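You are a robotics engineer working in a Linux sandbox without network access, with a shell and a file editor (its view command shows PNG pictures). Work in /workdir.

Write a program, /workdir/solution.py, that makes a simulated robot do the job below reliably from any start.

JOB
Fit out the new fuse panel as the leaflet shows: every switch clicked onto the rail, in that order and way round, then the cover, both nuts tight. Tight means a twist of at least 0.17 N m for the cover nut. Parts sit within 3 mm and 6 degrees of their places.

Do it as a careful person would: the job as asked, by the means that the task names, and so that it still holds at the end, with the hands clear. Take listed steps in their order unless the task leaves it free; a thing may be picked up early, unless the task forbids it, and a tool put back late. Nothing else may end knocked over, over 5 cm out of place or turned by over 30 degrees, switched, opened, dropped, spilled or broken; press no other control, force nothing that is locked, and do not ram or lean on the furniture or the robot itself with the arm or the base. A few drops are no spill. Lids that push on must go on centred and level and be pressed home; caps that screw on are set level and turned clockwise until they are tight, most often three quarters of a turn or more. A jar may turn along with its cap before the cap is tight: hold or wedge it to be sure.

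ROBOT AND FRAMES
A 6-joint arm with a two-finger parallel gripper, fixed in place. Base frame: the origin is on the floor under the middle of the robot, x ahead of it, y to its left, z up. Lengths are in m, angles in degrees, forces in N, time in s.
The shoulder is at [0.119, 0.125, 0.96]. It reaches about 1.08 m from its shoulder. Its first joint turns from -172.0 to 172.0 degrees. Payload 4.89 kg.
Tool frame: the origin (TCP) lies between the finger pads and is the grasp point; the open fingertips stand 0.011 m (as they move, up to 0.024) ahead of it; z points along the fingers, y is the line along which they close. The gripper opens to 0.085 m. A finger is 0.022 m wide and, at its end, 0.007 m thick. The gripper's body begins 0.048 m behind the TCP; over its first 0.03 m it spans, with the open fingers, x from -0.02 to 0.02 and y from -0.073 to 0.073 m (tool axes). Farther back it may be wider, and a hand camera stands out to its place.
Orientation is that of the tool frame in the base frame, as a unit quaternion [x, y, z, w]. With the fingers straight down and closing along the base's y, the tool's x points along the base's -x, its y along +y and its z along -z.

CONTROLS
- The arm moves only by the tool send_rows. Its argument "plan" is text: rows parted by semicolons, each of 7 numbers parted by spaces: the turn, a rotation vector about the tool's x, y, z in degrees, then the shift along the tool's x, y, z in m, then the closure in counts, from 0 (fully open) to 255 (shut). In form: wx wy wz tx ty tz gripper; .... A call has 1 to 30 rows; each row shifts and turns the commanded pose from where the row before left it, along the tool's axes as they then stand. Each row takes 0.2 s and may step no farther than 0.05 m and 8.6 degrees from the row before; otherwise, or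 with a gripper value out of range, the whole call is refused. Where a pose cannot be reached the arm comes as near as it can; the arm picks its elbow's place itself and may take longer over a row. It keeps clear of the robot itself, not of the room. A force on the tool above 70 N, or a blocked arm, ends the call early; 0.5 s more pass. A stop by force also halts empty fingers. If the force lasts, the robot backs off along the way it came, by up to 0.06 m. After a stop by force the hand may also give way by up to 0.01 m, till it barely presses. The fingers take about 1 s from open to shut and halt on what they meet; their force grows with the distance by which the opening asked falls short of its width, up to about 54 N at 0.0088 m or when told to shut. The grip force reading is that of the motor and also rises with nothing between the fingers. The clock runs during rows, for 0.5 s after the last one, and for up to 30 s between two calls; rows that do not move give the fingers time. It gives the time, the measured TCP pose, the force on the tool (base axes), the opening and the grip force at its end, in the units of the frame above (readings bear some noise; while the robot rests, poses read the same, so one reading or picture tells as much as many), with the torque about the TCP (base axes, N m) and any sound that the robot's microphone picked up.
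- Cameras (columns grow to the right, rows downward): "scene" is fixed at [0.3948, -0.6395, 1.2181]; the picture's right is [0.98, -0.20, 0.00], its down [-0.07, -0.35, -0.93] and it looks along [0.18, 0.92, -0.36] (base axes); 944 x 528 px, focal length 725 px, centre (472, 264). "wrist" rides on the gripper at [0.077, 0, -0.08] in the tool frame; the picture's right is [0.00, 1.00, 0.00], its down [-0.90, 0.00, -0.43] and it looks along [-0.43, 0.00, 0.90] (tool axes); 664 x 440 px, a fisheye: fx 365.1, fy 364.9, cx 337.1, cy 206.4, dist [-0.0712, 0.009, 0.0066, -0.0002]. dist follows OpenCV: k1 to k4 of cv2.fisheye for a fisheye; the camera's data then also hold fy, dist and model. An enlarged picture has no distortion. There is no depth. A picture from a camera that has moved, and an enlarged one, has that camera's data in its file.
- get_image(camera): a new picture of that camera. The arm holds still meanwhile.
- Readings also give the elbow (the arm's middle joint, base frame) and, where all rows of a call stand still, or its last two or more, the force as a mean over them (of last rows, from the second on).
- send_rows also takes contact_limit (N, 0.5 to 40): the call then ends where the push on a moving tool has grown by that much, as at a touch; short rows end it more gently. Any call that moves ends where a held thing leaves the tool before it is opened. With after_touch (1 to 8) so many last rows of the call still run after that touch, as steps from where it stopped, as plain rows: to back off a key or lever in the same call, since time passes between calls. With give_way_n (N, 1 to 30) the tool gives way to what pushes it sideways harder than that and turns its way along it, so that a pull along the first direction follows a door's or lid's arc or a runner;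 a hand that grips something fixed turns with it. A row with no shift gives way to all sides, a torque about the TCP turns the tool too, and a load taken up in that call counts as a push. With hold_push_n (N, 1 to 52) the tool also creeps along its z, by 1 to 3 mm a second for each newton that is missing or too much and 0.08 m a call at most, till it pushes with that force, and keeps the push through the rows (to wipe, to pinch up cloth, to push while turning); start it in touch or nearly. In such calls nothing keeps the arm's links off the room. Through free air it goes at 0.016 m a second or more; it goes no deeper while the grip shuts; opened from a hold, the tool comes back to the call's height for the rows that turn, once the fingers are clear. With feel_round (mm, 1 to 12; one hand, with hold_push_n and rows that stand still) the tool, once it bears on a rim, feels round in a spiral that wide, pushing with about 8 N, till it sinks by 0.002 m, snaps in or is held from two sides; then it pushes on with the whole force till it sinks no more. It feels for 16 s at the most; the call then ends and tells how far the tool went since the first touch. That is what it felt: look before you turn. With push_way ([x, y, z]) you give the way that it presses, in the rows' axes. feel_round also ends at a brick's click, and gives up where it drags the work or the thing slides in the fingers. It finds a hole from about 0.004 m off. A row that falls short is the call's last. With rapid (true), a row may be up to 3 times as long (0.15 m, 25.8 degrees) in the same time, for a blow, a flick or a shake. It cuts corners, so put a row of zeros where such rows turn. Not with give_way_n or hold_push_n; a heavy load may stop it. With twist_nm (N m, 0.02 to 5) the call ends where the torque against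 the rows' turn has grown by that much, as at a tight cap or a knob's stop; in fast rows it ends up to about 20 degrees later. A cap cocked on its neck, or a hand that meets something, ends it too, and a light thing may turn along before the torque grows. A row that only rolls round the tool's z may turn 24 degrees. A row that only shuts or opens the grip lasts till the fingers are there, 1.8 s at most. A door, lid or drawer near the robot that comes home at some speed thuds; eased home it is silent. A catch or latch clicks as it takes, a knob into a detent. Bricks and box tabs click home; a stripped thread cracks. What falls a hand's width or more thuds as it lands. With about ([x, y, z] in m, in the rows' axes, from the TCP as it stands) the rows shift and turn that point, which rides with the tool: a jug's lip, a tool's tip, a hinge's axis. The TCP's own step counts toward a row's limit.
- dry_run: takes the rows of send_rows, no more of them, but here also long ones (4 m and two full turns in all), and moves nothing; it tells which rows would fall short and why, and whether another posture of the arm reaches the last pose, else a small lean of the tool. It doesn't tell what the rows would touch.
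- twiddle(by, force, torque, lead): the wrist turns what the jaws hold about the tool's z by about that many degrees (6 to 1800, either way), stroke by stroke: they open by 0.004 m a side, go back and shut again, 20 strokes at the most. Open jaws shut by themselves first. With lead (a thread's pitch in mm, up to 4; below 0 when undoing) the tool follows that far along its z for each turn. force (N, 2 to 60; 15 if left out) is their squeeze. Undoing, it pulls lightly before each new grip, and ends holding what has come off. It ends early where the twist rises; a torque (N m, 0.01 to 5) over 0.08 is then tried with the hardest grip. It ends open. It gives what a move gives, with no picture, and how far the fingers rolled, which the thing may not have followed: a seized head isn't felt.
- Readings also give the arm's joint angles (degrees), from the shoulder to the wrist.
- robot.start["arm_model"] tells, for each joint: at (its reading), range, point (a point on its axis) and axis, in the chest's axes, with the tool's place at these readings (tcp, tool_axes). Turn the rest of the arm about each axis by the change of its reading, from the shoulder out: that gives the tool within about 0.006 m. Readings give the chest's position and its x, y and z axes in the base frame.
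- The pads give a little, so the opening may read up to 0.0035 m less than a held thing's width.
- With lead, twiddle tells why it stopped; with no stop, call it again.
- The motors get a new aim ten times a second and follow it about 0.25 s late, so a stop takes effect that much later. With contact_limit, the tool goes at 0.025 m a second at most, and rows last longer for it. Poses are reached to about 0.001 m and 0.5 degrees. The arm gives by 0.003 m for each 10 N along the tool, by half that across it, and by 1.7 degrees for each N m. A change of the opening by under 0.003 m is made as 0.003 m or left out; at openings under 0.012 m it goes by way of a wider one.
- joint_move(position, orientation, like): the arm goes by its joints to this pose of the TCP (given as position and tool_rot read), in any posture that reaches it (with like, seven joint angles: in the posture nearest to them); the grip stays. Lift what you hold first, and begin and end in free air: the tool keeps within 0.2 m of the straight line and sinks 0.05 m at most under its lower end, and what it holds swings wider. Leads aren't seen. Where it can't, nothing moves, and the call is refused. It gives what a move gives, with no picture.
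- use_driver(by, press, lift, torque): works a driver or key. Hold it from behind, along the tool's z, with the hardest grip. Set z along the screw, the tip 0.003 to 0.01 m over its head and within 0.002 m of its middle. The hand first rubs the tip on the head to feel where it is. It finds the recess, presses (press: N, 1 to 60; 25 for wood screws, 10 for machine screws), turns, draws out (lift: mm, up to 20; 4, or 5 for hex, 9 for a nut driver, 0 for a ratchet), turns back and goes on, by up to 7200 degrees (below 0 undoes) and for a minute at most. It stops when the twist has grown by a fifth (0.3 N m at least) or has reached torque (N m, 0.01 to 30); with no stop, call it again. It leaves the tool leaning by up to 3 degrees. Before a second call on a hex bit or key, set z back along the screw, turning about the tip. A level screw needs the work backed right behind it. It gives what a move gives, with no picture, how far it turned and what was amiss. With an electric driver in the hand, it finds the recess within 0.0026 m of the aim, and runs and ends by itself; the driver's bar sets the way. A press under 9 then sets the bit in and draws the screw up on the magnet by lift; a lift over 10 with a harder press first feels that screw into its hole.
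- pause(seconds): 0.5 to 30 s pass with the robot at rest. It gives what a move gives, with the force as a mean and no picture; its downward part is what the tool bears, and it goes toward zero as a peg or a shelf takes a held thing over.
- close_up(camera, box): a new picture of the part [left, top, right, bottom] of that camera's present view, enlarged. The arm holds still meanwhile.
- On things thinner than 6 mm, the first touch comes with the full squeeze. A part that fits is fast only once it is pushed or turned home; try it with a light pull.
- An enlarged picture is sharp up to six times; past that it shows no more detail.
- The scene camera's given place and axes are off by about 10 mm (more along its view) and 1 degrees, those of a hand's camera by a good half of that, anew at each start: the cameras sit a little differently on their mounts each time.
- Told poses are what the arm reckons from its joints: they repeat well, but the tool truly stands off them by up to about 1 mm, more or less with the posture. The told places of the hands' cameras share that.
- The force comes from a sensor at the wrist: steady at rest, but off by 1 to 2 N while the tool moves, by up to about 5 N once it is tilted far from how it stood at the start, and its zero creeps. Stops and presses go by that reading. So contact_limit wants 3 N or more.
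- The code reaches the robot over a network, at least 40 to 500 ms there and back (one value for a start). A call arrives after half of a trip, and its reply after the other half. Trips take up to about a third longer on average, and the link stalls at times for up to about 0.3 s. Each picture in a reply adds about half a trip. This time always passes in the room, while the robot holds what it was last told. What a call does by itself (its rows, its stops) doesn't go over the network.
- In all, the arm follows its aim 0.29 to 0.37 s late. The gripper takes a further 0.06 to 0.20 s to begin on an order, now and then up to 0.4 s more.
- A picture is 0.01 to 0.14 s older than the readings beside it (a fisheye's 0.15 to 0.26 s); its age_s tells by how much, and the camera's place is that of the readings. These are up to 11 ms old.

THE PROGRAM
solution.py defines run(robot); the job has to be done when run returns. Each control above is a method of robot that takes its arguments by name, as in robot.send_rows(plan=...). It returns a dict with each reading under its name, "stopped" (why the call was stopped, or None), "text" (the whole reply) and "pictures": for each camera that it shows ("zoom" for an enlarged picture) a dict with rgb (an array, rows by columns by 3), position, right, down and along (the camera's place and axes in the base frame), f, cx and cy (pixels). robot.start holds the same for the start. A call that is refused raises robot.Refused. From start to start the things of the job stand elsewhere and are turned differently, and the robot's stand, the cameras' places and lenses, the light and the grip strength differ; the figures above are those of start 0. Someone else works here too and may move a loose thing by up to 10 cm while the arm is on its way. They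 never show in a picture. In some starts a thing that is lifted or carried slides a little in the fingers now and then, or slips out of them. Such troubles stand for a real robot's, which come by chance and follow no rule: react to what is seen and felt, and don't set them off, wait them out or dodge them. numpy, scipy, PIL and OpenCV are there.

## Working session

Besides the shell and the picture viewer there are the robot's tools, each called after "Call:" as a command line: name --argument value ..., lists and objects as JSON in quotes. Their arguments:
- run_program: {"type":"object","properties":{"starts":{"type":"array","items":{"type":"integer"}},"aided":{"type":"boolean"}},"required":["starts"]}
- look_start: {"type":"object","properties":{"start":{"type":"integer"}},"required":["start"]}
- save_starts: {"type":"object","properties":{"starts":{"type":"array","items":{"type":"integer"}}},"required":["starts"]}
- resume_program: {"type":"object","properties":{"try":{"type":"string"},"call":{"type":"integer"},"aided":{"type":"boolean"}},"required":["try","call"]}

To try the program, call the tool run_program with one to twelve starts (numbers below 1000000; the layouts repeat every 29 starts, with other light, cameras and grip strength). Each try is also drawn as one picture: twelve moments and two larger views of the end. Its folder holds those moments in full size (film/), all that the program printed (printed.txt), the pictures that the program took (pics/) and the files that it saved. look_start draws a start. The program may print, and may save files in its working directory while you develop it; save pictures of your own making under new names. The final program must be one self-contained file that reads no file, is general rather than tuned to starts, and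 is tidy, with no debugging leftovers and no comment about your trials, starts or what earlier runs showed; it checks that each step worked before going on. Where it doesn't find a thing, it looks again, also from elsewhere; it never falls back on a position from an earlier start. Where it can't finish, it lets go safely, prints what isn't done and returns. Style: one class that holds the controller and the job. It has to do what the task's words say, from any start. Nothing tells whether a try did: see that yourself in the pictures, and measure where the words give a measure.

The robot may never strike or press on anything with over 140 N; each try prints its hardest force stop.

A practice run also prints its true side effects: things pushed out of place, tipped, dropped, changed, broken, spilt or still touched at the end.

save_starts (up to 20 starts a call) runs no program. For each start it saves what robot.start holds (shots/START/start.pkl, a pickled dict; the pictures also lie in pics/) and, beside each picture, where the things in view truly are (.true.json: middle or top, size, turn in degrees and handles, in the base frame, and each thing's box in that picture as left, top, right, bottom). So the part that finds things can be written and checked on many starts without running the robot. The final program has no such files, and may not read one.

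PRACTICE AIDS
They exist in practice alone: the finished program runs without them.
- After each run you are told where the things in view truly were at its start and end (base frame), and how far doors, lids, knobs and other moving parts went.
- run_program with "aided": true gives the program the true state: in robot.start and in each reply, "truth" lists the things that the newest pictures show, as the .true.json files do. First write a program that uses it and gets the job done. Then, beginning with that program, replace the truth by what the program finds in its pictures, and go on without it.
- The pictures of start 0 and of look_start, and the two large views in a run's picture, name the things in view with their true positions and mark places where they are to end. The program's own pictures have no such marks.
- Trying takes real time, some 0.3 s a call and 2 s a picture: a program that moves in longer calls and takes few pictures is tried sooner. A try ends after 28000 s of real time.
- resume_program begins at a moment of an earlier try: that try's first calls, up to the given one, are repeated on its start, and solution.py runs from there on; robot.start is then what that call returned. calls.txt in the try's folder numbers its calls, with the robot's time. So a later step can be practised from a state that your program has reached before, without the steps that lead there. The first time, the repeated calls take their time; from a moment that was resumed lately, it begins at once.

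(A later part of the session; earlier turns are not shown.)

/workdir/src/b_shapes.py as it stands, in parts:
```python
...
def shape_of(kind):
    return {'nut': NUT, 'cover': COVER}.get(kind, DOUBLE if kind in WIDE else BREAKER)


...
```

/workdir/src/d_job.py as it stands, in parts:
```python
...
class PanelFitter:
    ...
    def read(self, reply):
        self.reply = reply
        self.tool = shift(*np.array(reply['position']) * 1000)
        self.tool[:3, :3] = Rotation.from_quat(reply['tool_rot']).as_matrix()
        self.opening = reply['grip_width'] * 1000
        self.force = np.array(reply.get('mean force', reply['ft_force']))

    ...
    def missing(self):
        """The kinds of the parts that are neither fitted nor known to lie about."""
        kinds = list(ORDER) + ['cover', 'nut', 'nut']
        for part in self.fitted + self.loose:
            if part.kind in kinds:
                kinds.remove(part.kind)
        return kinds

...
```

```bash
cd /workdir && sed -n 1,330p src/d_job.py
```

```text
# ---------------------------------------------------------------- the controller and the job

FLAT = np.array([1.0, 1, 0, 0, 0, 1])      # how a thing on the table is free to move
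UPRIGHT, SIDES, ENDS = [np.eye(4)], [turn(y=90), turn(y=-90)], [turn(x=90), turn(x=-90)]


class PanelFitter:
    """Steps raise RuntimeError when they go wrong; the job then looks round and tries again."""

    def __init__(self, robot):
        self.robot = robot
        self.read(robot.start)
        self.aim, self.closure = self.tool, 0     # what the arm and the fingers were last told
        self.mount = np.eye(4)                    # the wrist camera's error on its mount
        self.table = 740.0                        # a first guess; the box gives the true height
        self.box = self.leaflet = self.outline = None
        self.loose, self.fitted = [], []          # parts: kind, shape, pose
        self.held = self.grip = self.in_hand = None

    # ------------------------------------------------------------ moving

    def read(self, reply):
        self.reply = reply
        self.tool = shift(*np.array(reply['position']) * 1000)
        self.tool[:3, :3] = Rotation.from_quat(reply['tool_rot']).as_matrix()
        self.opening = reply['grip_width'] * 1000
        self.force = np.array(reply.get('mean force', reply['ft_force']))

    def send(self, poses, **limits):
        """Runs a row to each pose. Returns whether one of the limits ended the move."""
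        for first in range(0, len(poses), 30):
            start, rows = self.aim, []
            for pose in poses[first:first + 30]:
                step, self.aim = unscrew(inv(self.aim) @ pose), pose
                rows.append('%.4f %.4f %.4f %.6f %.6f %.6f %d'
                            % (*step[3:], *step[:3] / 1000, self.closure))
            self.read(self.robot.send_rows(plan='; '.join(rows), **limits))
            stopped = self.reply['stopped'] or ''
            fell_short = 'out of reach' in self.reply['text']
            if "row's line" in stopped:
                way = self.aim[:3, 3] - start[:3, 3]
                left = (self.aim[:3, 3] - self.tool[:3, 3]) @ way / (way @ way + 1e-9)
                self.aim = shift(*-left * way) @ self.aim
            elif stopped or fell_short:
                self.aim = self.tool
            if self.held and self.closure == 255 and self.opening < self.grip.width - 5:
                raise RuntimeError(f'the {self.held.kind} part slipped out of the fingers')
            if 'asked' in stopped:
                return True
            if stopped or fell_short:
                raise RuntimeError(stopped or 'the arm fell short')
        return False

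    def move(self, goal, step=45.0, **limits):
        poses = glide(self.aim, goal, step)
        if poses is None:
            raise RuntimeError('a straight move is out of reach')
        return self.send(poses, **limits)

    def nudge(self, change, step=45.0, **limits):
        """Moves by a change of pose in the base frame."""
        return self.move(change @ self.aim, step, **limits)

    def bring(self, goal):
        """Moves until the measured pose is the goal, taking up the play in the joints."""
        self.move(goal)
        for _ in range(3):
            error = unscrew(inv(self.tool) @ goal)
            if norm(error[:2]) < 0.35 and abs(error[2]) < 0.8 and norm(error[3:]) < 0.3:
                break
            self.move(self.aim @ screw(0.6 * error))

    def set_fingers(self, opening):
        self.closure = int(np.clip(round(255 * (1 - opening / WIDEST)), 0, 255))
        self.send([self.aim] * 2)

    def world(self, without=None):
        """All that stands on the table, as blocks."""
        solids = [part.pose @ part.shape.blocks for part in self.loose + self.fitted
                  if part is not without and part is not self.held]
        solids += [pose @ thing.blocks for thing, pose in ((BOX, self.box), (LEAFLET, self.leaflet))
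                   if pose is not None]
        return np.concatenate([NOTHING] + solids)

    def route(self, goal):
        """The lowest clear way to the goal, as poses for rows; None if there is none."""
        if not posture(goal):
            return None
        world = np.concatenate([self.world(), [block(-2e3, 2e3, -2e3, 2e3, 0, self.table)]])
        opening = max(self.opening, WIDEST * (1 - self.closure / 255))
        load = np.concatenate([hand_blocks(round(opening)),
                               self.in_hand @ self.held.shape.blocks if self.held else NOTHING])

        def gap(pose):
            arm = posture(pose)
            return clearance(np.concatenate([pose @ load, arm.links if arm else NOTHING]), world, 20)

        ends = [(pose[:3, 3], gap(pose) - 1) for pose in (self.aim, goal)]
        if ends[1][1] < 1:
            return None

        def clear(start, end):
            poses = glide(start, end, 15)
            return poses and all(gap(pose) >= min(18, *(least + 0.15 * norm(pose[:3, 3] - at)
                                                        for at, least in ends)) for pose in poses)

        def raised(pose, height):
            inward = (SHOULDER - pose[:3, 3]) * [1, 1, 0]
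            tries = [shift(*inward / norm(inward) * pull + [0, 0, max(height - pose[2, 3], 0)]) @ pose
                     for pull in (0, 15, 40, 80, 140, -40, -90)]
            return next(filter(posture, tries), pose)

        for bend, height in product((None, 620, 500), (0, 110, 140, 170, 200, 240, 290, 350)):
            stops = [self.aim] + [raised(end, self.table + height) for end in (self.aim, goal)] + [goal]
            if bend:
                middle = (stops[1][:3, 3] + stops[2][:3, 3]) / 2 - SHOULDER
                middle[:2] *= bend / norm(middle[:2])
                stops.insert(2, shift(*SHOULDER + middle) @ turn(z=heading(middle)) @ DOWN)
            legs = [leg for leg in zip(stops, stops[1:]) if norm(leg[0] - leg[1]) > 1e-6]
            if all(clear(*leg) for leg in legs):
                return [pose for leg in legs for pose in glide(*leg) + [leg[1]]]
        return None

    def travel(self, goal):
        poses = self.route(goal)
        if poses is None:
            raise RuntimeError('there is no clear way for the arm')
        self.send(poses + [goal])
        drift = unscrew(inv(self.aim) @ self.tool)
        self.aim = self.aim @ screw(drift * np.repeat([0.5, 0.5 * (norm(drift[3:]) > 0.6)], 3))

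    # ------------------------------------------------------------ looking

    def picture(self):
        picture = self.robot.close_up(camera='wrist', box=[132, 6, 532, 406])['pictures']['zoom']
        margin = 5 if self.box is None else 0.5
        view = make_view(picture, self.tool @ grown(hand_blocks(round(self.opening))[:-1], margin))
        view.pose = view.told @ self.mount
        return view

    def look_from(self, poses):
        """A picture from the first of these poses that the arm can get to, in a list."""
        for pose in poses:
            if self.route(pose):
                self.travel(pose)
                return [self.picture()]
        return []

    def survey(self, attempt):
        """Pictures of the whole bench from above; each attempt looks from other places."""
        self.set_fingers(WIDEST)
        stagger, side = ((0, 1), (11, -1), (-9, 1))[attempt % 3]
        stations = [(540, a) for a in (-12, 14, 40, 66)] + [(810, a) for a in (66, 46, 27, 8, -12)]
        views = []
        for radius, angle in stations:
            angle += stagger
            target = place(shift(*SHOULDER[:2], self.table) @ turn(z=angle), [radius, 0, 0])
            yaw = angle + (150 if side > 0 else 190)
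            views += self.look_from(viewpoint(target, 490, yaw, slant) for slant in (0, 6, 12, 18))
        return views

    def find_box(self, views):
        """Finds the box and the leaflet behind it, as well as an uncalibrated camera allows."""
        guesses = []
        for view in views:
            grid = level_grid(shift(*view.pose[:2, 3], self.table), (800, 800), 4)
            guesses += [(*guess, view) for guess in
                        sweep(BOX, np.eye(4), [view], [open_sight(view, NOTHING)], grid, 1, 180)]
        guesses.sort(key=lambda guess: -guess[0])
        fits = [(*fit(BOX, pose, [view], [6, 6, 14, 0.7, 0.7, 1.5]), view)
                for _, pose, view in guesses[:4]]
        box, support, count, view = max(fits, key=lambda found: found[1] * found[2])
        if support < 0.55 or count < 400:
            raise RuntimeError('the box was not found')
        if box[:2, 1] @ box[:2, 3] < 0:
            box = box @ turn(z=180)
        self.box = box
        self.calibrate(views, [12, 12, 12, 1, 1, 1.5])
        self.find_leaflet(views)

    def find_leaflet(self, views):
        box = self.box @ BOX.blocks
        grid = level_grid(self.box @ shift(y=220), (800, 320), 4)
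        guesses = sweep(LEAFLET, turn(z=-30), views, [open_sight(v, box) for v in views], grid, 4, 60)
        fits = [fit(LEAFLET, pose, views, [25, 6, 0, 0, 0, 2], box, pose, 2) for _, pose in guesses]
        pose, support, _ = max(fits, key=lambda found: found[1])
        if support < 0.6:
            raise RuntimeError('the leaflet was not found')
        self.leaflet = pose

    def calibrate(self, views, slack):
        """Measures the camera's mount, the box's pose and the table's height together."""
        fits = [(view, *fit(BOX, self.box, [view], slack)) for view in views]
        sightings = [(view, pose) for view, pose, support, count in fits
                     if support > 0.55 and count > 400]
        self.mount, self.box, misfit = calibrate(sightings, self.box)
        self.table = self.box[2, 3]
        for view in views:
            view.pose = view.told @ self.mount
        return len(sightings) >= 6 and misfit < 1

    def get_bearings(self, attempt):
        self.box = self.leaflet = None
        self.nudge(shift(z=max(0, self.table + 370 - self.aim[2, 3])))
        views = self.survey(attempt)
        self.find_box(views)
        close, yaw = [], heading(self.box[:3, 0])
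        for side, slant in ((180, 0), (180, 35), (135, 15), (90, 30), (45, 15), (0, 35), (-45, 15)):
            close += self.look_from(viewpoint(place(self.box, BOX.middle), 300, yaw + side, slant + more)
                                    for more in (0, 10, 20))
        self.calibrate(views + close, [10, 10, 10, 1, 1, 1.5])
        if not self.calibrate(views + close, [2, 2, 2, 0.4, 0.4, 0.4]):
            raise RuntimeError('the pictures of the box do not agree')
        self.find_leaflet(views)
        self.take_stock(views)

    def missing(self):
        """The kinds of the parts that are neither fitted nor known to lie about."""
        kinds = list(ORDER) + ['cover', 'nut', 'nut']
        for part in self.fitted + self.loose:
            if part.kind in kinds:
                kinds.remove(part.kind)
        return kinds

    def search(self, views, grid, guesses_for):
        """Adds the missing parts that the views show; guesses_for lists (shape, rotations, count)."""
        known = self.world()
        masks = [open_sight(view, known) for view in views]
        found = []
        for thing, rotations, count in guesses_for:
            for rotation in rotations if thing in map(shape_of, self.missing()) else ():
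                yaws = (0, 180) if rotation[2, 2] > 0.9 and thing is not NUT else (0,)
                span = 1 if thing is NUT and abs(rotation[2, 2]) > 0.9 else 360 / len(yaws)
                slack = [3, 3, 0, 0, 0, 0 if span == 1 else min(4, 240 / thing.radius)]
                for _, pose in sweep(thing, resting(thing, rotation), views, masks, grid, count, span):
                    if clearance(pose @ thing.blocks, known) > -5:
                        found += [(thing, *fit(thing, pose @ turn(z=yaw), views, slack, known, grain=0.5))
                                  for yaw in yaws]
        for thing, pose, support, count in sorted(found, key=lambda hit: -hit[2]):
            if support > 0.46 and count > 30 and clearance(pose @ thing.blocks, self.world()) > -2.5:
                kind = 'cover' if thing is COVER else identify(thing, pose, views, self.world())
                if kind in self.missing():
                    self.loose.append(SimpleNamespace(kind=kind, shape=thing, pose=pose))

    def take_stock(self, views):
        """Finds all loose parts anew."""
        self.loose = []
        self.search(views, level_grid(self.box, (1400, 800), 4), [(COVER, UPRIGHT, 2)])
        grid = level_grid(self.box, (1400, 800), 2.5)
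        self.search(views, grid, [(BREAKER, UPRIGHT, 24), (DOUBLE, UPRIGHT + SIDES, 8),
                                  (BREAKER, SIDES, 5), (NUT, UPRIGHT, 14)])
        spots = corners(self.world())[:, :2].astype(np.float32)
        if self.outline is not None:
            spots = np.concatenate([spots, self.outline[:, 0]])
        self.outline = cv2.convexHull(spots)        # all within it is table

    def look_round(self, attempt, wanted):
        """Takes stock, from more and more places while the wanted part isn't among the loose."""
        views = []
        for more in range(3):
            views += self.survey(attempt + more)
            self.take_stock(views)
            if any(part.kind == wanted for part in self.loose):
                return
        raise RuntimeError(f'the {wanted} part was not found')

    def confirm(self, part, slack=4.0):
        """Measures a loose part in a new picture, and makes sure that its neighbours haven't moved."""
        view = self.picture()
        for other in [part] + [other for other in self.loose if other is not part]:
            spin = 0 if other.kind == 'nut' else min(1, 60 / other.shape.radius)
            pose, support, count = fit(other.shape, other.pose, [view], FLAT * slack * [1, 1, 1, 1, 1, spin],
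                                       self.world(other), grain=0.35)
            in_view = count > 0.3 * len(other.shape.points)
            if other is part and support > 0.42:
                part.pose = pose
            elif other is part or (in_view and support < 0.33):
                raise RuntimeError(f'the {other.kind} part is not where it was')

    def measure_held(self, view):
        """Updates how the held part sits in the fingers."""
        thing = self.held.shape
        pads = self.tool @ shift(z=fingertip(self.opening) - 8)
        spin = {'nut': 0, 'cover': 0.5}.get(self.held.kind, 0.6)
        for slack in ([1.5, 1, 1.5, 0.6, 1.5, spin], [7, 1, 7, 1, 12, spin]):
            pose, support, _ = fit(thing, self.tool @ self.in_hand, [view], slack, self.world(), pads)
            if support > 0.5:
                self.in_hand = inv(self.tool) @ pose
                return
        raise RuntimeError(f'the {self.held.kind} part has shifted in the fingers')

    def sight(self):
        """Measures the held part and returns the box's pose, both from one picture."""
        view = self.picture()
        self.measure_held(view)
        panel = joined([BOX] + [part.shape for part in self.fitted],
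                       [np.eye(4)] + [inv(self.box) @ part.pose for part in self.fitted])
        carried = self.tool @ self.in_hand
        box, support, count = fit(panel, self.box, [view], [1, 1, 0.7, 0.15, 0.15, 0.2],
                                  grown(carried @ self.held.shape.blocks, 1), shift(*carried[:3, 3]))
        return box if support > 0.4 and count > 60 else self.box

    # ------------------------------------------------------------ planning

    def merit(self, pose, grip, world):
        """How well the hand gets at a thing at this pose with this grip; None if it can't."""
        tool = pose @ grip.tool
        if tool[2, 2] > -0.5 or corners(tool @ hand_blocks(grip.width))[:, 2].min() < self.table + 1.4:
            return None
        arms = [posture(p) for p in (tool, tool @ shift(z=-APPROACH), shift(z=40) @ tool)]
        if not all(arms) or max(abs(arm.roll) for arm in arms) > ROLL_LIMIT - 3:
            return None
        stretch = max(arm.stretch for arm in arms)
        hand = np.concatenate([tool @ hand_blocks(grip.opening, APPROACH), arms[0].links, arms[1].links])
        gap = clearance(hand, world, 12)
        if gap < 2 or stretch > 798:
            return None
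        return grip.merit + gap / 6 - 1 - (1 + tool[2, 2]) - max(stretch - 770, 0) / 50

    def best_grip(self, pose, grips, world):
        """The best of these grips and its merit, or (None, None)."""
        rated = [(self.merit(pose, grip, world), grip) for grip in grips]
        return max((pair for pair in rated if pair[0] is not None), key=lambda pair: pair[0],
                   default=(None, None))

    def free_places(self, part, near, rotations, world):
        """Poses on clear table for a part, turned in these ways, the nearest first."""
        spots = place(self.box, list(product(range(-600, 601, 35), range(-280, 400, 35), [0])))
```

```bash
cd /workdir && sed -n '331,$p' src/d_job.py
```

```text
        spots = np.concatenate([[[*near[:2], self.table]], spots])
        for spot in sorted(spots, key=lambda spot: norm(spot - near)):
            if (cv2.pointPolygonTest(self.outline, (spot[0], spot[1]), True) < 35
                    or clearance(shift(*spot) @ block(-9, 9, -9, 9, 0, 30)[None], world) < 18):
                continue
            for rotation, yaw in product(rotations, range(0, 360, 30)):
                pose = shift(*spot) @ turn(z=yaw) @ resting(part.shape, rotation)
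                if clearance(pose @ part.shape.blocks, world, 20) > 16:
                    yield pose

    def moves(self, part, pose, steps, world, grips=None):
        """Yields (merit, grip, new pose): first moves of so many that end in a fitting grip."""
        rotations = UPRIGHT if steps == 1 else SIDES
        groups = [[grip] for grip in grips] if grips else moving_grips(part.kind)
        picks = []
        for group in groups:
            if min((rotation @ group[0].tool)[2, 2] for rotation in rotations) < -0.5:
                rated = ((0 if grips else self.merit(pose, grip, world), grip) for grip in group)
                picks += islice((pair for pair in rated if pair[0] is not None), 1)
        picks = sorted(picks, key=lambda pair: -pair[0])[:14]
        middle = place(pose, part.shape.middle)
        for goal in self.free_places(part, middle, rotations, world) if picks else ():
            rated = [(pick, self.merit(goal, grip, world), grip) for pick, grip in picks]
            rated = [(pick + put, grip) for pick, put, grip in rated if put is not None]
            if not rated:
                continue
            if steps == 1:
                then = self.best_grip(goal, fitting_grips(part.kind), world)[0]
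            else:
                then = next(self.moves(part, goal, 1, world), (None,))[0]
            if then is not None:
                merit, grip = max(rated, key=lambda pair: pair[0])
                change = unscrew(inv(pose) @ goal)
                yield merit + then - norm(change[:3]) / 300 - norm(change[3:]) / 200, grip, goal

    def plan_move(self, part, pose, grips=None):
        """The grip and the new pose for a part that can't be fitted from where it is."""
        world = self.world(part)
        plans = []
        for steps, count in ((1, 40), (2, 8)):
            plans += [(merit - 1.5 * steps, grip, goal) for merit, grip, goal in
                      islice(self.moves(part, pose, steps, world, grips), count)]
            if plans and max(plan[0] for plan in plans) > -2.5:
                break
        if not plans:
            raise RuntimeError(f'the hand cannot get at the {part.kind} part')
        return max(plans, key=lambda plan: plan[0])[1:]

    # ------------------------------------------------------------ handling

    def pick(self, part, grip):
        self.set_fingers(grip.opening)
        self.travel(part.pose @ grip.tool @ shift(z=-APPROACH))
        self.confirm(part)
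        tool = part.pose @ grip.tool
        self.move(tool @ shift(z=-32))
        blocked = self.move(tool, 8, contact_limit=6)
        try:
            if blocked:
                raise RuntimeError(f'the fingers met something on the way to the {part.kind} part')
            self.confirm(part, 2.5)
            if norm(unscrew(inv(self.tool) @ part.pose @ grip.tool)[:3]) > 2.5:
                raise RuntimeError(f'the {part.kind} part is not between the fingers')
            self.set_fingers(0)
            if abs(self.opening - grip.width) > 3.5:
                raise RuntimeError(f'the fingers did not close on the {part.kind} part')
        except RuntimeError:
            self.let_go(grip)
            raise
        self.held, self.grip, self.in_hand = part, grip, inv(self.tool) @ part.pose
        self.in_hand[1, 3] -= (inv(self.tool) @ part.pose @ grip.tool)[1, 3]    # the fingers centre it
        self.nudge(shift(z=12), 6)
        self.nudge(shift(z=28))

    def let_go(self, grip):
        """Opens the fingers a little and draws them back."""
        self.held = None
        self.set_fingers(grip.opening)
        self.move(self.aim @ shift(z=-APPROACH), 20)

    def set_down(self, pose):
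        part = self.held
        self.travel(shift(z=35) @ pose @ inv(self.in_hand))
        self.measure_held(self.picture())
        self.move(shift(z=8) @ pose @ inv(self.in_hand))
        self.measure_held(self.picture())
        tool = pose @ inv(self.in_hand)
        self.move(shift(z=4) @ tool)
        self.move(shift(z=-4) @ tool, 1.5, contact_limit=4)
        part.pose = pose
        self.let_go(self.grip)
        self.confirm(part)

    def fetch(self, kind):
        """Takes up a part of this kind in a fitting grip, first setting it upright if need be."""
        for _ in range(5):
            options = []
            for part in self.loose:
                if part.kind == kind:
                    merit, grip = (self.best_grip(part.pose, fitting_grips(kind), self.world(part))
                                   if part.pose[2, 2] > 0.99 else (None, None))
                    options.append((-9 if merit is None else merit, part, grip))
            if not options:
                raise RuntimeError(f'no {kind} part is in sight')
            _, part, grip = max(options, key=lambda option: option[0])
            if grip:
                return self.pick(part, grip)
            grip, goal = self.plan_move(part, part.pose)
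            self.pick(part, grip)
            self.set_down(goal)
        raise RuntimeError(f'the {kind} part could not be set upright')

    def hover(self, pose_in_box, box=None):
        """The tool's pose that puts the held part at this pose in the box."""
        return (self.box if box is None else box) @ pose_in_box @ inv(self.in_hand)

    def finish(self, pose_in_box):
        part = self.held
        part.pose = self.box @ pose_in_box
        self.loose = [other for other in self.loose if other is not part]
        self.fitted.append(part)
        self.let_go(self.grip)

    # ------------------------------------------------------------ the job

    def fit_switch(self, index):
        self.fetch(ORDER[index])
        slot = slot_of(index)
        low = STOP_TOP - SEAT + 4 if index == len(ORDER) - 1 else 10
        self.travel(self.hover(shift(3, 0, LEVER_TOP + 10) @ slot))
        box = self.sight()
        pads = place(inv(self.in_hand), [(x, 0, fingertip(self.opening)) for x in (-11, 11)])
        if (pads[:, 0].min() < -self.held.shape.half - 0.3 or pads[:, 2].max() > NOSE_TOP - 9
                or abs(pads[0, 2] - pads[1, 2]) > 3):
            raise RuntimeError('the switch sits badly in the fingers')
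        self.move(self.hover(shift(3, 0, LEVER_TOP + 2) @ slot, box))
        if self.move(self.hover(shift(3, 0, low) @ slot, box), 10, contact_limit=8):
            raise RuntimeError('the switch met something on its way into the box')
        for x, y in ((0, 0), (0, 0), (-0.4, 0.8), (-0.4, -0.8), (0.6, 0), (0, 1.6), (0, -1.6)):
            box = self.sight()
            seat = self.hover(shift(x, y) @ slot, box)
            self.bring(shift(z=low) @ seat)
            self.nudge(shift(z=-low - 1.5), 2, contact_limit=7)
            if self.tool[2, 3] - seat[2, 3] < 3 and self.press_home():
                return self.finish(slot)
            self.nudge(shift(z=seat[2, 3] + low - self.aim[2, 3]))
        raise RuntimeError('the switch did not click onto the rail')

    def press_home(self):
        """Pushes harder and harder until the switch clicks."""
        rest, clicked = self.aim, False
        while not clicked and self.force[2] < 47 and rest[2, 3] - self.aim[2, 3] < 30:
            self.nudge(shift(z=-np.clip((50 - self.force[2]) / 4, 1.5, 5)), 2.5)
            clicked = 'snap' in str(self.reply.get('heard'))
        self.move(shift(z=self.tool[2, 3] - rest[2, 3] + 0.5) @ rest, 5)
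        return clicked

    def fit_cover(self):
        self.fetch('cover')
        seat = shift(z=RIM)
        above = SEAT + LEVER_TOP - RIM + 5
        self.travel(self.hover(shift(z=above + 12) @ seat))
        self.move(self.hover(shift(z=above) @ seat, self.sight()))
        above = SEAT + NOSE_TOP - RIM + 2.5
        for x, y, yaw in ((0, 0, 0), (0, 0, 0), (0.7, 0, 0), (-0.7, 0, 0), (0, 0.7, 0), (0, -0.7, 0),
                          (0, 0, 0.3), (0, 0, -0.3)):
            goal = self.hover(shift(x, y) @ turn(z=yaw) @ seat, self.sight())
            self.bring(shift(z=above) @ goal)
            self.nudge(shift(z=-above - 2), 2, contact_limit=6)
            if self.tool[2, 3] - goal[2, 3] < 2:
                return self.finish(seat)
            self.nudge(shift(z=goal[2, 3] + above - self.aim[2, 3]))
        raise RuntimeError('the cover did not go over the switches and studs')

    def fit_nut(self, side):
        self.fetch('nut')

    def recover(self, attempt, wanted):
        """Puts down what the hand holds and takes stock again."""
        if self.held and self.opening < self.grip.width - 5:
            self.held = None
        self.nudge(shift(z=max(0, self.table + 190 - self.aim[2, 3])), 20)
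        if self.held:
            grip = SimpleNamespace(**{**vars(self.grip), 'tool': inv(self.in_hand)})
            self.set_down(self.plan_move(self.held, self.tool @ self.in_hand, [grip])[1])
        self.look_round(attempt, wanted)

    def run(self):
        self.get_bearings(0)
        steps = [(kind, self.fit_switch, (index,)) for index, kind in enumerate(ORDER)]
        steps += [('cover', self.fit_cover, ())]
        for kind, step, arguments in steps:
            for attempt in range(4):
                try:
                    if attempt:
                        self.recover(attempt - 1, kind)
                    step(*arguments)
                    break
                except RuntimeError as trouble:
                    print(f'{kind}: {trouble}')
            else:
                print('not done:', kind)
                return


def run(robot):
    PanelFitter(robot).run()
```

```bash
cd /workdir && python3 - <<'E'
import re
p='src/d_job.py'; s=open(p).read()
s=s.replace("""            for rotation in rotations if thing in map(shape_of, self.missing()) else ():
""","""            wanted = any(shape_of(kind) is thing for kind in self.missing())
            for rotation in rotations if wanted else ():
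""")
open(p,'w').write(s)
E
cat solution.py
```

```text
exec(open('/workdir/harness.py').read())
def run(robot):
    Dev(robot).run()
```

Call:
run_program --starts '[30]'

```text
start 30: the program ran to its end; ended at 346 s after 169 calls; force stops 0; side effects: none; picture: runs/019_start30/film.png
truly, at the start (base frame, m): fuse panel cover middle [0.511, 0.256, 0.749], turned -45.0 degrees; main switch middle [0.867, 0.237, 0.779], turned -27.0 degrees; earth trip switch middle [0.591, 0.629, 0.758], turned 66.0 degrees; grey breaker middle [0.319, 0.459, 0.779], turned -33.0 degrees; grey breaker middle [0.829, 0.017, 0.779], turned -70.0 degrees; blue breaker middle [0.713, 0.161, 0.779], turned -78.0 degrees; blue breaker middle [0.383, 0.611, 0.779], turned -56.0 degrees; orange breaker middle [0.781, 0.107, 0.779], turned -33.0 degrees; green breaker middle [0.432, 0.568, 0.779], turned -43.0 degrees; yellow breaker middle [0.478, 0.529, 0.779], turned -46.0 degrees; green breaker middle [0.896, 0.165, 0.779], turned -72.0 degrees; cover nut middle [0.248, 0.494, 0.747], turned 18.0 degrees
truly, at the end (base frame, m): fuse panel cover middle [0.511, 0.256, 0.749], turned -45.0 degrees; main switch middle [0.586, 0.432, 0.796], turned -45.0 degrees; earth trip switch middle [0.6, 0.623, 0.758], turned 150.0 degrees; grey breaker middle [0.319, 0.459, 0.779], turned -33.0 degrees; grey breaker middle [0.829, 0.017, 0.779], turned -70.0 degrees; blue breaker middle [0.713, 0.161, 0.779], turned -78.0 degrees; blue breaker middle [0.383, 0.611, 0.779], turned -56.0 degrees; orange breaker middle [0.781, 0.107, 0.779], turned -33.0 degrees; green breaker middle [0.432, 0.568, 0.779], turned -43.0 degrees; yellow breaker middle [0.478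, 0.529, 0.779], turned -46.0 degrees; green breaker middle [0.896, 0.165, 0.779], turned -72.0 degrees; cover nut middle [0.248, 0.494, 0.747], turned 18.0 degrees; fuse panel leaflet middle [0.932, 0.453, 0.873], turned -54.0 degrees
black: the black part slipped out of the fingers
black: the black part is not between the fingers
black: the black part is not where it was
black: the black part is not between the fingers
not done: black
```

```bash
cd /workdir && cat runs/019_start30/log.txt | cut -c1-210; ls runs/019_start30
```

```text
  #1 t1 1  [ 294.1  360.1 1110.1] lag [0.1 0.  0.1] [ 0.   -0.11  0.  ] F [-0.3  0.   0. ] w85.1   
  #2 t2 2  [ 294.2  360.1 1109.9] lag [ 0.2  0.  -0.1] [0. 0. 0.] F [-0.2 -0.  -0.2] w85.1   
  #3 t9 29  [ 562.3  -88.8 1124.7] lag [ 0.3 -0.1 -0. ] [0.12 0.11 0.08] F [ 0.8  1.  -0.2] w85.1   
  #5 t12 8  [ 550.5  140.8 1125.3] lag [0.4 0.4 0.6] [ 0.11 -0.16  0.24] F [ 1.1 -0.  -0.8] w85.1   
  #7 t15 8  [ 437.8  341.  1124.7] lag [-1.2  0.  -0. ] [-0.28  0.09  0.06] F [ 1.2 -1.  -1.8] w85.1   
  #9 t18 8  [ 250.3  472.1 1124.3] lag [-0.8 -0.5 -0.4] [-0.07 -0.15  0.06] F [ 0.7 -2.2 -1.8] w85.1   
  #11 t21 9  [ 359.7  719.3 1124.3] lag [-1.2  0.  -0.4] [-0.07 -0.15  0.06] F [ 1.4 -1.9 -1.8] w85.1   
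  #13 t24 9  [ 588.5  573.1 1124.3] lag [-0.3  0.1 -0.4] [-0.09 -0.05  0.12] F [ 1.5 -2.4 -1.7] w85.1   
  #15 t27 8  [ 746.9  370.1 1124.9] lag [0.4 0.5 0.2] [-0.21 -0.14  0.25] F [ 1.5 -1.5 -1.2] w85.1   
  #17 t30 8  [ 829.7  125.8 1125. ] lag [ 0.3 -0.1  0.3] [0.03 0.21 0.01] F [ 1.3 -0.6 -0.8] w85.1   
  #19 t33 9  [ 826.8 -144.5 1125.5] lag [0.7 0.3 0.8] [ 0.05 -0.13 -0.05] F [ 0.9  0.4 -0.1] w85.1   
  #21 t40 16  [-35.8   0.3 235.4] lag [-0.5  0.3 -0.8] [-0.06 -0.14 -0.06] F [-0.8  1.5 -0.1] w85.1   
  #23 t42 7  [ 83.1   0.6 221.8] lag [0.3 0.6 0.6] [0.13 0.01 0.07] F [-0.2 -0.5 -0.1] w85.1   
  #25 t45 9  [ 11.2 -11.4 238.5] lag [-0.3  0.1 -0.2] [ 0.13 -0.11 -0.14] F [-0.9  0.6  0.5] w85.1   
  #27 t48 9  [  0.5 -66.4 227.3] lag [ 0.5  0.5 -0.4] [ 0.13  0.02 -0.  ] F [ 0.6 -0.3 -0.5] w85.1   
  #29 t52 9  [-11.4 -11.8 238.6] lag [ 0.2 -0.3 -0.1] [0.14 0.04 0.03] F [-0.8 -0.3  0.2] w85.1   
  #31 t55 9  [-82.8   0.4 221.6] lag [-0.   0.4  0.4] [-0.09 -0.12  0.08] F [-0.2  0.3 -0.1] w85.1   
  #33 t58 9  [-11.8  11.1 238.6] lag [-0.2 -0.5 -0.1] [-0.02 -0.35 -0.18] F [ 0.7 -0.7 -0.9] w85.1   
STOCK 10.9s mount [ -1.01   1.82 -13.32   0.06   0.09   0.72] box [650.9  367.96 740.08] missing [] [('cover', [-20.0, -178.0, -0.0]), ('black', [-213.0, 107.0, 18.0]), ('nut', [-375.0, -195.0, -0.0]), ('orange
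FIT_SWITCH #34 0
PICK #34 red
  #35 t73 2  [-12.6  11.6 226.2] lag [-0.2 -0.3 -0. ] [-0.02 -0.35 -0.18] F [ 0.7 -0.8 -1.1] w54.4   
  #36 t76 11  [245.   59.3 130.6] lag [-0.4 -0.7  0. ] [-0.2  -0.12 -0.16] F [ 0.3 -0.2 -0.3] w54.4   
CONFIRM #36 red
      fit dbl sup 0.62 n 263 [ 0.18 -0.16 -0.    0.   -0.   -0.05]
      fit brk sup 0.60 n 103 [ 0.18 -0.52 -0.   -0.   -0.    0.56]
      fit brk sup 0.67 n 152 [ 0.57 -0.03 -0.    0.   -0.   -0.38]
      fit brk sup 0.55 n 46 [ 1.83 -0.26 -0.    0.   -0.    1.45]
      fit brk sup 0.55 n 79 [ 0.74 -0.37 -0.   -0.   -0.    0.89]
  #38 t78 1  [245.4  60.3 102.9] lag [-0.2  0.4  0.3] [-0.2  -0.12 -0.11] F [-0.1 -0.3 -0.4] w54.4   
  #39 t80 5 {'contact_limit': 6} [245.5  59.8  70.9] lag [-0.   0.   0.3] [-0.2  -0.12 -0.11] F [-0.2 -0.1 -0.1] w54.4   
CONFIRM #39 red
      fit dbl sup 0.68 n 230 [ 0.3   0.17 -0.    0.    0.    0.07]
      fit brk sup 0.49 n 31 [ 0.32 -0.59  0.    0.   -0.    0.02]
      fit brk sup 0.60 n 51 [ 0.71  0.28 -0.   -0.   -0.    0.17]
      fit brk sup 0.47 n 12 [ 0.45 -0.12  0.   -0.   -0.   -0.49]
  #41 t83 2  [245.5  59.8  71. ] lag [-0.   0.   0.4] [-0.2  -0.12 -0.11] F [-0.3 -0.2  0.1] w44.8   
  #42 t84 3  [245.5  59.7  82.3] lag [-0.  -0.1 -0.3] [-0.2  -0.12 -0.11] F [-0.1 -0.1 -1.9] w44.8   
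  #43 t85 1  [245.4  60.  111. ] lag [-0.2  0.2  0.4] [-0.2  -0.12 -0.11] F [-0.1 -0.4 -2.4] w44.8   
  #44 t89 15  [-88.4   0.7 175.4] lag [-0.1  0.7 -0.1] [-0.03  0.07  0.12] F [-0.1  0.1 -2.2] w44.8   
SIGHT #44
MEASURE_HELD #45
      fit dbl sup 0.62 n 207 [ 0.61 -0.11 -0.7  -0.09 -0.45  0.03]
   slide [-0.39  0.01  1.11 -0.13 -0.39 -0.21]
      fit box sup 0.91 n 232 [ 0.3  -0.12  0.06  0.03 -0.03  0.01]
  #46 t91 1  [-88.   -0.5 168.4] lag [ 0.2 -0.3  0.2] [-0.15 -0.35  0.14] F [-0.2 -0.1 -2.1] w44.8   
  #47 t94 7 {'contact_limit': 8} [-87.6  -0.1  98.7] lag [ 0.5  0.1 -0.5] [-0.15 -0.35  0.14] F [-0.1 -0.4 -2. ] w44.8   
SIGHT #47
MEASURE_HELD #48
      fit dbl sup 0.56 n 187 [-0.63  0.75 -0.1   0.52  0.01  0.31]
   slide [ 0.23  0.12  1.21 -0.65 -0.39 -0.52]
      fit box sup 0.88 n 216 [ 0.15  0.33 -0.03  0.07 -0.02  0.08]
  #49 t96 1  [-90.2  -0.1  99.2] lag [ 0.5 -0.1 -0. ] [ 0.26  0.12 -0.14] F [-0.1 -0.4 -2. ] w44.8   
  #50 t97 1  [-90.3   0.1  99.4] lag [0.7 0.  0.1] [-0.16  0.08 -0.22] F [-0.4  0.  -2.3] w44.8   
  #51 t98 1  [-90.4  -0.1  99.3] lag [ 0.8 -0.1  0.1] [-0.35  0.09 -0.3 ] F [-0.3 -0.1 -2.3] w44.8   
  #52 t99 1  [-90.5  -0.3  98.7] lag [ 0.8 -0.3 -0.4] [ 0.11 -0.26 -0.38] F [ 0.3 -0.4 -2. ] w44.8   
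  #53 t102 6 {'contact_limit': 7} [-91.1  -0.5  90. ] lag [ 0.2 -0.5  0. ] [ 0.11 -0.26 -0.38] F [ 0.1 -0.  -0.1] w44.8  stopped in row 6: the force on the tool changed by 
PRESS_HOME #53
  #54 t103 3  [-91.1  -0.2  89.9] lag [ 0.2 -0.2  4.9] [ 0.11 -0.26 -0.38] F [-0.6 -1.4  8.2] w44.8   
  #55 t104 3  [-90.9  -0.1  89.8] lag [ 0.4 -0.2  9.8] [ 0.11 -0.26 -0.23] F [-1.3 -2.5 18.5] w44.8   
  #56 t106 3  [-90.8  -0.2  89.1] lag [ 0.5 -0.2 14.1] [ 0.11 -0.26 -0.12] F [-2.1 -6.5 27.2] w44.8 snap  
  #57 t108 3  [-90.7  -0.3  89.1] lag [ 0.6 -0.3 -0.5] [ 0.11 -0.26 -0.12] F [-0.  -0.4 -2.6] w44.8   
LET_GO #57
  #58 t109 2  [-90.7  -0.5  89.9] lag [ 0.6 -0.5  0.3] [ 0.11 -0.26 -0.12] F [-0.2 -0.5 -1. ] w54.1   
  #59 t111 4  [-90.8  -0.5 150. ] lag [ 0.2 -0.9  0.4] [ 0.22 -0.22 -0.12] F [-0.  -0.1 -0.8] w54.1   
FIT_SWITCH #59 1
PLAN_MOVE #59 black
   plan 1.6s width 45 grip [ 23.81   0.    61.    -0.   -90.    -0.  ] goal [-263.69  133.25   17.93 -119.3   -15.67 -119.3 ]
PICK #59 black
  #60 t114 2  [-90.8  -0.5 149.7] lag [ 0.2 -0.9  0.1] [ 0.11 -0.26 -0.12] F [ 0.1 -0.1 -0.7] w54.1   
  #61 t117 12  [-234.   164.1  100.9] lag [ 0.3 -0.2 -0.8] [-0.14 -0.09 -0.02] F [-0.  -0.2 -0.4] w54.1   
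CONFIRM #61 black
      fit dbl sup 0.62 n 242 [-0.    0.19  0.09  0.24  0.    0.  ]
      fit brk sup 0.67 n 16 [ 0.2  -0.72  0.   -0.    0.   -0.16]
      fit brk sup 0.24 n 12 [ 0.38 -0.64  0.   -0.   -0.   -0.23]
  #63 t119 1  [-234.   163.9   73.6] lag [ 0.4 -0.4 -0.1] [-0.25 -0.06 -0.26] F [-0.1 -0.1 -0.2] w54.1   
  #64 t121 4 {'contact_limit': 6} [-234.   164.    41.6] lag [ 0.3 -0.3 -0.1] [-0.14 -0.09 -0.26] F [-0.1 -0.2 -0.3] w54.1   
CONFIRM #64 black
      fit dbl sup 0.59 n 148 [-0.    0.2  -0.61  0.31 -0.   -0.  ]
  #66 t123 2  [-234.   164.1   42. ] lag [ 0.4 -0.3  0.3] [-0.14 -0.09 -0.16] F [-0.  -0.1 -0.2] w44.8   
  #67 t125 3  [-233.9  164.4   53.5] lag [ 0.5  0.1 -0.2] [-0.11  0.02 -0.16] F [-0.1 -0.3 -2.3] w44.8   
  #68 t126 1  [-233.8  164.7   81.7] lag [ 0.5  0.3 -0. ] [-0.11  0.02 -0.26] F [-0.5 -0.4 -2.5] w44.8   
SET_DOWN #68
  #69 t128 38  [-229.4  162.2   81.5] lag [0. 0. 0.] [-0.  0. -0.] F [-0.1 -0.5 -0.7] w14.1  stopped in row 6: the held thing left the tool; th 
PRINT black: the black part slipped out of the fingers
RECOVER #69 0 black
  #70 t130 6  [-229.2  162.2  190.1] lag [ 0.1 -0.   0.1] [ 0.  0. -0.] F [-0.1 -0.4 -0.4] w0.0   
  #71 t132 2  [-229.2  162.2  190. ] lag [0.2 0.1 0. ] [-0.11 -0.02 -0.  ] F [-0.1 -0.4 -0.4] w85.1   
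  #73 t140 31  [ 260.  -386.   385.1] lag [ 0.2 -0.1  0.4] [ 0.18 -0.16 -0.04] F [-0.2  1.  -0.2] w85.1   
  #75 t143 8  [  89.1 -231.7  385.2] lag [-0.4  0.5  0.5] [-0.1   0.02  0.07] F [ 0.7  0.7 -0.9] w85.1   
  #77 t146 8  [-131.  -169.1  384.5] lag [-0.1 -0.2 -0.2] [-0.19 -0.04  0.08] F [ 1.5 -0.2 -1.8] w85.1   
  #79 t149 8  [-356.8 -209.1  384.6] lag [ 0.1 -0.7 -0.1] [-0.18 -0.07  0.14] F [ 2.2 -1.3 -2.2] w85.1   
  #81 t152 9  [-453.6   43.4  384.3] lag [-0.2 -0.3 -0.4] [-0.18 -0.07  0.14] F [ 2.4 -0.8 -1.8] w85.1   
  #83 t155 9  [-188.1  101.   384.5] lag [ 0.7 -0.2 -0.2] [-0.04  0.08  0.04] F [ 2.8 -0.9 -1.9] w85.1   
  #85 t158 8  [ 66.8  68.9 385.2] lag [0.3 0.1 0.5] [-0.25 -0.28 -0.02] F [ 2.  -0.2 -1.3] w85.1   
  #87 t161 8  [297.  -45.5 384.8] lag [-0.4 -0.4  0.1] [ 0.17 -0.07  0.03] F [ 1.4  0.1 -1. ] w85.1   
  #89 t164 9  [ 486.4 -238.9  385.3] lag [0.  0.1 0.6] [0.01 0.16 0.08] F [ 0.2  0.6 -0.5] w85.1   
STOCK 13.2s mount [ -1.01   1.82 -13.32   0.06   0.09   0.72] box [650.9  367.96 740.08] missing [] [('cover', [-20.0, -178.0, -0.0]), ('black', [-191.0, 115.0, 18.0]), ('nut', [-374.0, -195.0, 0.0]), ('yellow'
FIT_SWITCH #90 1
PLAN_MOVE #90 black
   plan 0.5s width 45 grip [ 23.81   0.    61.    -0.   -90.    -0.  ] goal [-179.04  154.14   17.93   11.75  -89.44   11.75]
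PICK #90 black
  #91 t180 2  [ 486.4 -238.9  385.3] lag [0.  0.  0.3] [0.01 0.16 0.08] F [-0.2  0.9 -0.5] w54.1   
  #93 t188 34  [-230.6  162.4  101.6] lag [ 0.2  1.1 -0.1] [-0.11  0.   -0.24] F [-0.4 -0.3 -0.2] w54.1   
CONFIRM #93 black
      fit dbl sup 0.65 n 244 [-0.    0.24 -0.    0.08  0.   -0.  ]
      fit brk sup 0.58 n 49 [ 0.22  0.01 -0.   -0.   -0.   -0.24]
  #95 t190 1  [-230.3  161.7   73.7] lag [ 0.4  0.3 -0. ] [-0.11  0.   -0.32] F [-0.2 -0.4 -0.2] w54.1   
  #96 t192 4 {'contact_limit': 6} [-230.4  162.2   41.3] lag [ 0.3  0.8 -0.4] [-0.11  0.   -0.32] F [-0.2 -0.2 -0.1] w54.1   
CONFIRM #96 black
      fit dbl sup 0.55 n 144 [ 0.   -0.47  0.09 -0.03 -0.   -0.  ]
  #98 t194 2  [-230.4  162.1   41.5] lag [ 0.3  0.7 -0.2] [-0.11  0.   -0.32] F [-0.3 -0.4  0. ] w45.1   
  #99 t196 3  [-230.6  161.8   52.9] lag [ 0.1  0.4 -0.8] [-0.11  0.12 -0.32] F [ 0.1 -0.5 -2.1] w45.1   
  #100 t197 1  [-230.4  161.8   81.3] lag [ 0.3  0.4 -0.4] [-0.11  0.12 -0.32] F [ 0.1 -0.3 -2.4] w45.1   
SET_DOWN #100
  #101 t200 11  [-238.2  138.6   75.7] lag [ 0.1  0.2 -0.8] [-0.03 -0.21 -0.09] F [-0.2 -0.2 -2.2] w45.1   
MEASURE_HELD #102
      fit dbl sup 0.66 n 111 [ 0.45 -0.08 -0.89 -0.1  -0.94 -0.46]
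   slide [-0.77 -0.16  0.33 -0.54 -0.85 -0.19]
  #103 t201 1  [-238.7  138.6   50.2] lag [0.1 0.3 0.1] [ 0.02  0.09 -0.19] F [-0.1 -0.3 -2.1] w45.1   
MEASURE_HELD #104
      fit dbl sup 0.63 n 111 [-0.29  0.01  0.35  0.07 -0.07 -0.2 ]
   slide [-0.4  -0.3   0.71 -0.73 -0.93 -0.26]
  #105 t203 1  [-237.7  138.6   46.5] lag [0.8 0.  0.1] [ 0.23  0.07 -0.12] F [-0.1 -0.4 -1.7] w45.1   
  #106 t205 6 {'contact_limit': 4} [-238.3  139.1   42.5] lag [0.1 0.5 0. ] [ 0.5  -0.17 -0.23] F [-0.4 -0.8 -1.1] w45.1  stopped in row 6: the force on the tool changed by 
LET_GO #106
  #107 t207 2  [-238.4  139.1   42.5] lag [0.1 0.5 0. ] [-0.01 -0.2  -0.22] F [-0.4 -0.6 -0.2] w54.4   
  #108 t208 3  [-237.5  139.3  102.1] lag [ 0.2 -0.2 -0.4] [-0.01 -0.2  -0.22] F [-0.1 -0.1 -0.3] w54.4   
CONFIRM #108 black
      fit dbl sup 0.64 n 237 [-0.    0.32  0.46 -0.55  0.    0.  ]
      fit brk sup 0.57 n 79 [ 0.22  0.03 -0.   -0.   -0.    0.93]
      fit brk sup 0.78 n 62 [-0.14  0.02 -0.   -0.    0.    0.22]
PLAN_MOVE #109 black
   plan 0.3s width 45 grip [  19.9     0.     72.38   -0.   -140.     -0.  ] goal [-180.    175.      0.      0.      0.    -15.04]
PICK #109 black
  #110 t210 2  [-237.6  139.4  101.9] lag [ 0.1 -0.2 -0.6] [-0.01 -0.2  -0.22] F [-0.3 -0.3 -0.4] w54.4   
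  #111 t213 9  [-294.5  125.5   76.1] lag [-0.3  0.6 -0.3] [-0.01 -0.11 -0.33] F [ 1.6  1.4 -1.2] w54.4   
CONFIRM #111 black
      fit dbl sup 0.44 n 226 [ 0.   -1.18  0.87 -0.79 -0.    0.  ]
      fit brk sup 0.55 n 58 [ 0.94 -0.72 -0.   -0.   -0.   -0.79]
  #113 t214 1  [-274.1  130.7   58.4] lag [0.2 0.5 0. ] [ 0.   -0.16 -0.06] F [ 1.1  1.  -1.4] w54.1   
  #114 t216 4 {'contact_limit': 6} [-250.2  135.6   37.8] lag [ 0.3 -0.3 -0. ] [ 0.   -0.16 -0.06] F [ 0.7  1.3 -1.2] w54.1   
CONFIRM #114 black
      fit dbl sup 0.53 n 173 [ 0.    1.32 -3.16  1.36  0.   -0.  ]
LET_GO #115
  #116 t218 2  [-250.3  135.5   37.8] lag [ 0.2 -0.4 -0. ] [ 0.   -0.16 -0.06] F [ 0.8  1.3 -1. ] w54.1   
  #117 t220 3  [-295.5  125.2   76.2] lag [-0.4  0.1 -0.2] [-0.04 -0.19  0.04] F [ 1.3  1.3 -1.6] w54.4   
PRINT black: the black part is not between the fingers
RECOVER #117 1 black
  #118 t222 6  [-295.7  125.5  190.3] lag [-0.5  0.4  0.3] [-0.05 -0.07 -0.07] F [ 1.1  1.3 -1.6] w54.4   
  #119 t224 2  [-295.6  125.6  190.2] lag [-0.5  0.5  0.2] [-0.05 -0.07 -0.07] F [ 1.1  1.2 -1.8] w85.1   
  #120 t229 22  [ 207.9 -332.6  385.2] lag [-1.9 -1.   0.5] [ 0.11  0.18 -0.02] F [ 1.8 -0.9 -1.7] w85.1   
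  #122 t232 8  [  20.1 -205.1  384.9] lag [-0.7  0.2  0.2] [-0.19 -0.16 -0.1 ] F [ 2.  -1.2 -2.3] w85.1   
  #124 t235 8  [-204.6 -173.9  384.2] lag [-0.1  0.8 -0.5] [-0.15  0.29 -0.39] F [ 2.4 -1.9 -2.2] w85.1   
  #127 t247 50  [-447.2 -215.1  386.1] lag [ 0.2  0.9 -0.2] [-0.02  0.11  0.06] F [ 1.9 -1.7 -1.6] w85.1   
  #129 t250 8  [-562.3  -16.   384.6] lag [ 1.   0.9 -0.1] [ 0.05  0.09 -0.07] F [ 2.  -2.  -1.8] w85.1   
  #131 t253 8  [-311.7   81.1  384.8] lag [ 1.1 -0.8  0.1] [-0.12 -0.07 -0.41] F [ 3.2 -2.2 -2.3] w85.1   
  #133 t256 8  [-56.5  89.7 384.6] lag [ 0.5 -1.1 -0.1] [-0.06  0.17 -0.3 ] F [ 3.2 -1.7 -2.2] w85.1   
  #135 t259 8  [187.8  14.2 384.7] lag [ 0.1 -1.8  0. ] [-0.17  0.19 -0.38] F [ 3.1 -1.5 -2.2] w85.1   
  #137 t262 8  [ 403.7 -145.1  384.4] lag [-0.5 -1.  -0.3] [-0.11  0.26 -0.15] F [ 2.4 -1.1 -1.7] w85.1   
STOCK 14.4s mount [ -1.01   1.82 -13.32   0.06   0.09   0.72] box [650.9  367.96 740.08] missing [] [('cover', [-20.0, -178.0, -0.0]), ('black', [-179.0, 154.0, 18.0]), ('yellow', [-236.0, -8.0, 0.0]), ('orange
FIT_SWITCH #138 1
PLAN_MOVE #138 black
   plan 0.3s width 45 grip [  19.9     0.     72.38   -0.   -140.     -0.  ] goal [-180.    175.      0.      0.      0.    -15.04]
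PICK #138 black
  #139 t279 2  [ 403.7 -145.8  384.4] lag [-0.3 -1.2 -0.1] [-0.17  0.19 -0.29] F [ 1.7 -0.7 -1.9] w54.4   
  #140 t284 22  [-293.9  126.4   76.5] lag [-0.1  1.5  0.1] [-0.08 -0.1  -0.15] F [ 1.   1.6 -1.6] w54.4   
CONFIRM #140 black
      fit dbl sup 0.41 n 225 [ 0.   -0.84  2.36 -0.65 -0.    0.  ]
PRINT black: the black part is not where it was
RECOVER #141 2 black
  #142 t287 6  [-294.1  126.4  190.1] lag [-0.3  0.7  0.1] [ 0.02 -0.04 -0.1 ] F [ 1.6  1.1 -1.9] w54.4   
  #143 t288 2  [-294.   126.4  190. ] lag [-0.2  0.7  0. ] [ 0.02 -0.04 -0.1 ] F [ 1.4  1.3 -2. ] w85.1   
  #144 t294 24  [ 297.7 -456.9  384.8] lag [-2.6 -2.   0.1] [-0.06  0.04  0.01] F [-0.2  1.  -0.4] w85.1   
  #146 t297 8  [ 155.8 -276.5  385. ] lag [-0.3  0.   0.3] [-0.23 -0.21 -0.4 ] F [ 0.4  1.1 -0.9] w85.1   
  #148 t300 8  [ -51.9 -178.3  384.8] lag [-0.3  1.1  0.1] [ 0.11 -0.09 -0.53] F [ 1.1  0.  -1.6] w85.1   
  #150 t303 8  [-280.7 -182.4  385. ] lag [0.2 0.8 0.3] [ 0.02 -0.   -0.21] F [ 2.2 -1.  -2.1] w85.1   
  #152 t306 8  [-335.6   82.1  383.9] lag [ 1.3  1.1 -0.8] [ 0.02 -0.   -0.21] F [ 2.4 -0.5 -2. ] w85.1   
  #154 t309 9  [-65.4  95.  384.3] lag [ 1.1 -1.4 -0.4] [-0.18  0.22 -0.41] F [ 2.2 -0.6 -1.8] w85.1   
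  #156 t312 8  [180.4  22.5 384.8] lag [-0.1 -1.8  0.1] [-0.05  0.19 -0.34] F [ 1.8  0.  -1.4] w85.1   
  #158 t314 8  [ 389.4 -125.9  384.8] lag [-1.3 -1.8  0.1] [ 0.21  0.1  -0.1 ] F [ 0.6  0.3 -0.8] w85.1   
  #160 t318 9  [ 545.1 -347.2  384.4] lag [-2.  -2.  -0.3] [-0.2  -0.06 -0.33] F [-0.3  0.8 -0.3] w85.1   
STOCK 12.8s mount [ -1.01   1.82 -13.32   0.06   0.09   0.72] box [650.9  367.96 740.08] missing ['nut'] [('cover', [-20.0, -178.0, -0.0]), ('black', [-179.0, 154.0, 18.0]), ('green', [317.0, 29.0, 0.0]), ('yel
FIT_SWITCH #161 1
PLAN_MOVE #161 black
   plan 0.3s width 45 grip [  20.17    0.     71.01   -0.   -130.     -0.  ] goal [-180.    175.      0.      0.      0.    -15.04]
PICK #161 black
  #162 t333 2  [ 545.  -347.2  384.5] lag [-1.1 -0.9 -0. ] [-0.2  -0.06 -0.33] F [-0.8  1.3 -0.4] w54.4   
  #163 t339 25  [-283.3  131.    84.7] lag [2.1 3.9 0.7] [-0.26 -0.06 -0.27] F [ 0.5  1.4 -1.3] w54.4   
CONFIRM #163 black
      fit dbl sup 0.51 n 263 [-0.   -0.07  1.2  -0.11 -0.    0.  ]
      fit brk sup 0.48 n 58 [-1.8   0.46 -0.   -0.   -0.   -1.24]
  #165 t340 1  [-268.   133.6   62. ] lag [ 1.1  2.2 -0.6] [-0.26 -0.06 -0.16] F [ 1.1  1.2 -1.2] w54.4   
  #166 t343 5 {'contact_limit': 6} [-248.5  137.9   38. ] lag [ 0.7  1.4 -0.1] [-0.26 -0.06 -0.16] F [ 0.6  1.  -1.3] w54.4   
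CONFIRM #166 black
      fit dbl sup 0.53 n 178 [-0.    0.45 -2.67  0.99  0.   -0.  ]
LET_GO #167
  #168 t344 2  [-248.5  137.9   38.1] lag [0.7 1.4 0. ] [-0.26 -0.06 -0.16] F [ 0.5  0.9 -1.1] w54.4   
  #169 t346 3  [-285.8  129.2   84.3] lag [0.8 2.2 0.3] [-0.17 -0.   -0.12] F [ 0.8  1.1 -1.7] w54.4   
PRINT black: the black part is not between the fingers
PRINT not done: black
calls.txt
film
film.png
log.txt
pics
printed.txt
solution.py
state_fit_switch0_34.pkl
state_fit_switch1_138.pkl
state_fit_switch1_161.pkl
state_fit_switch1_59.pkl
state_fit_switch1_90.pkl
state_recover0black_69.pkl
state_recover1black_117.pkl
state_recover2black_141.pkl
stock1.pkl
stock2.pkl
stock3.pkl
stock4.pkl
```

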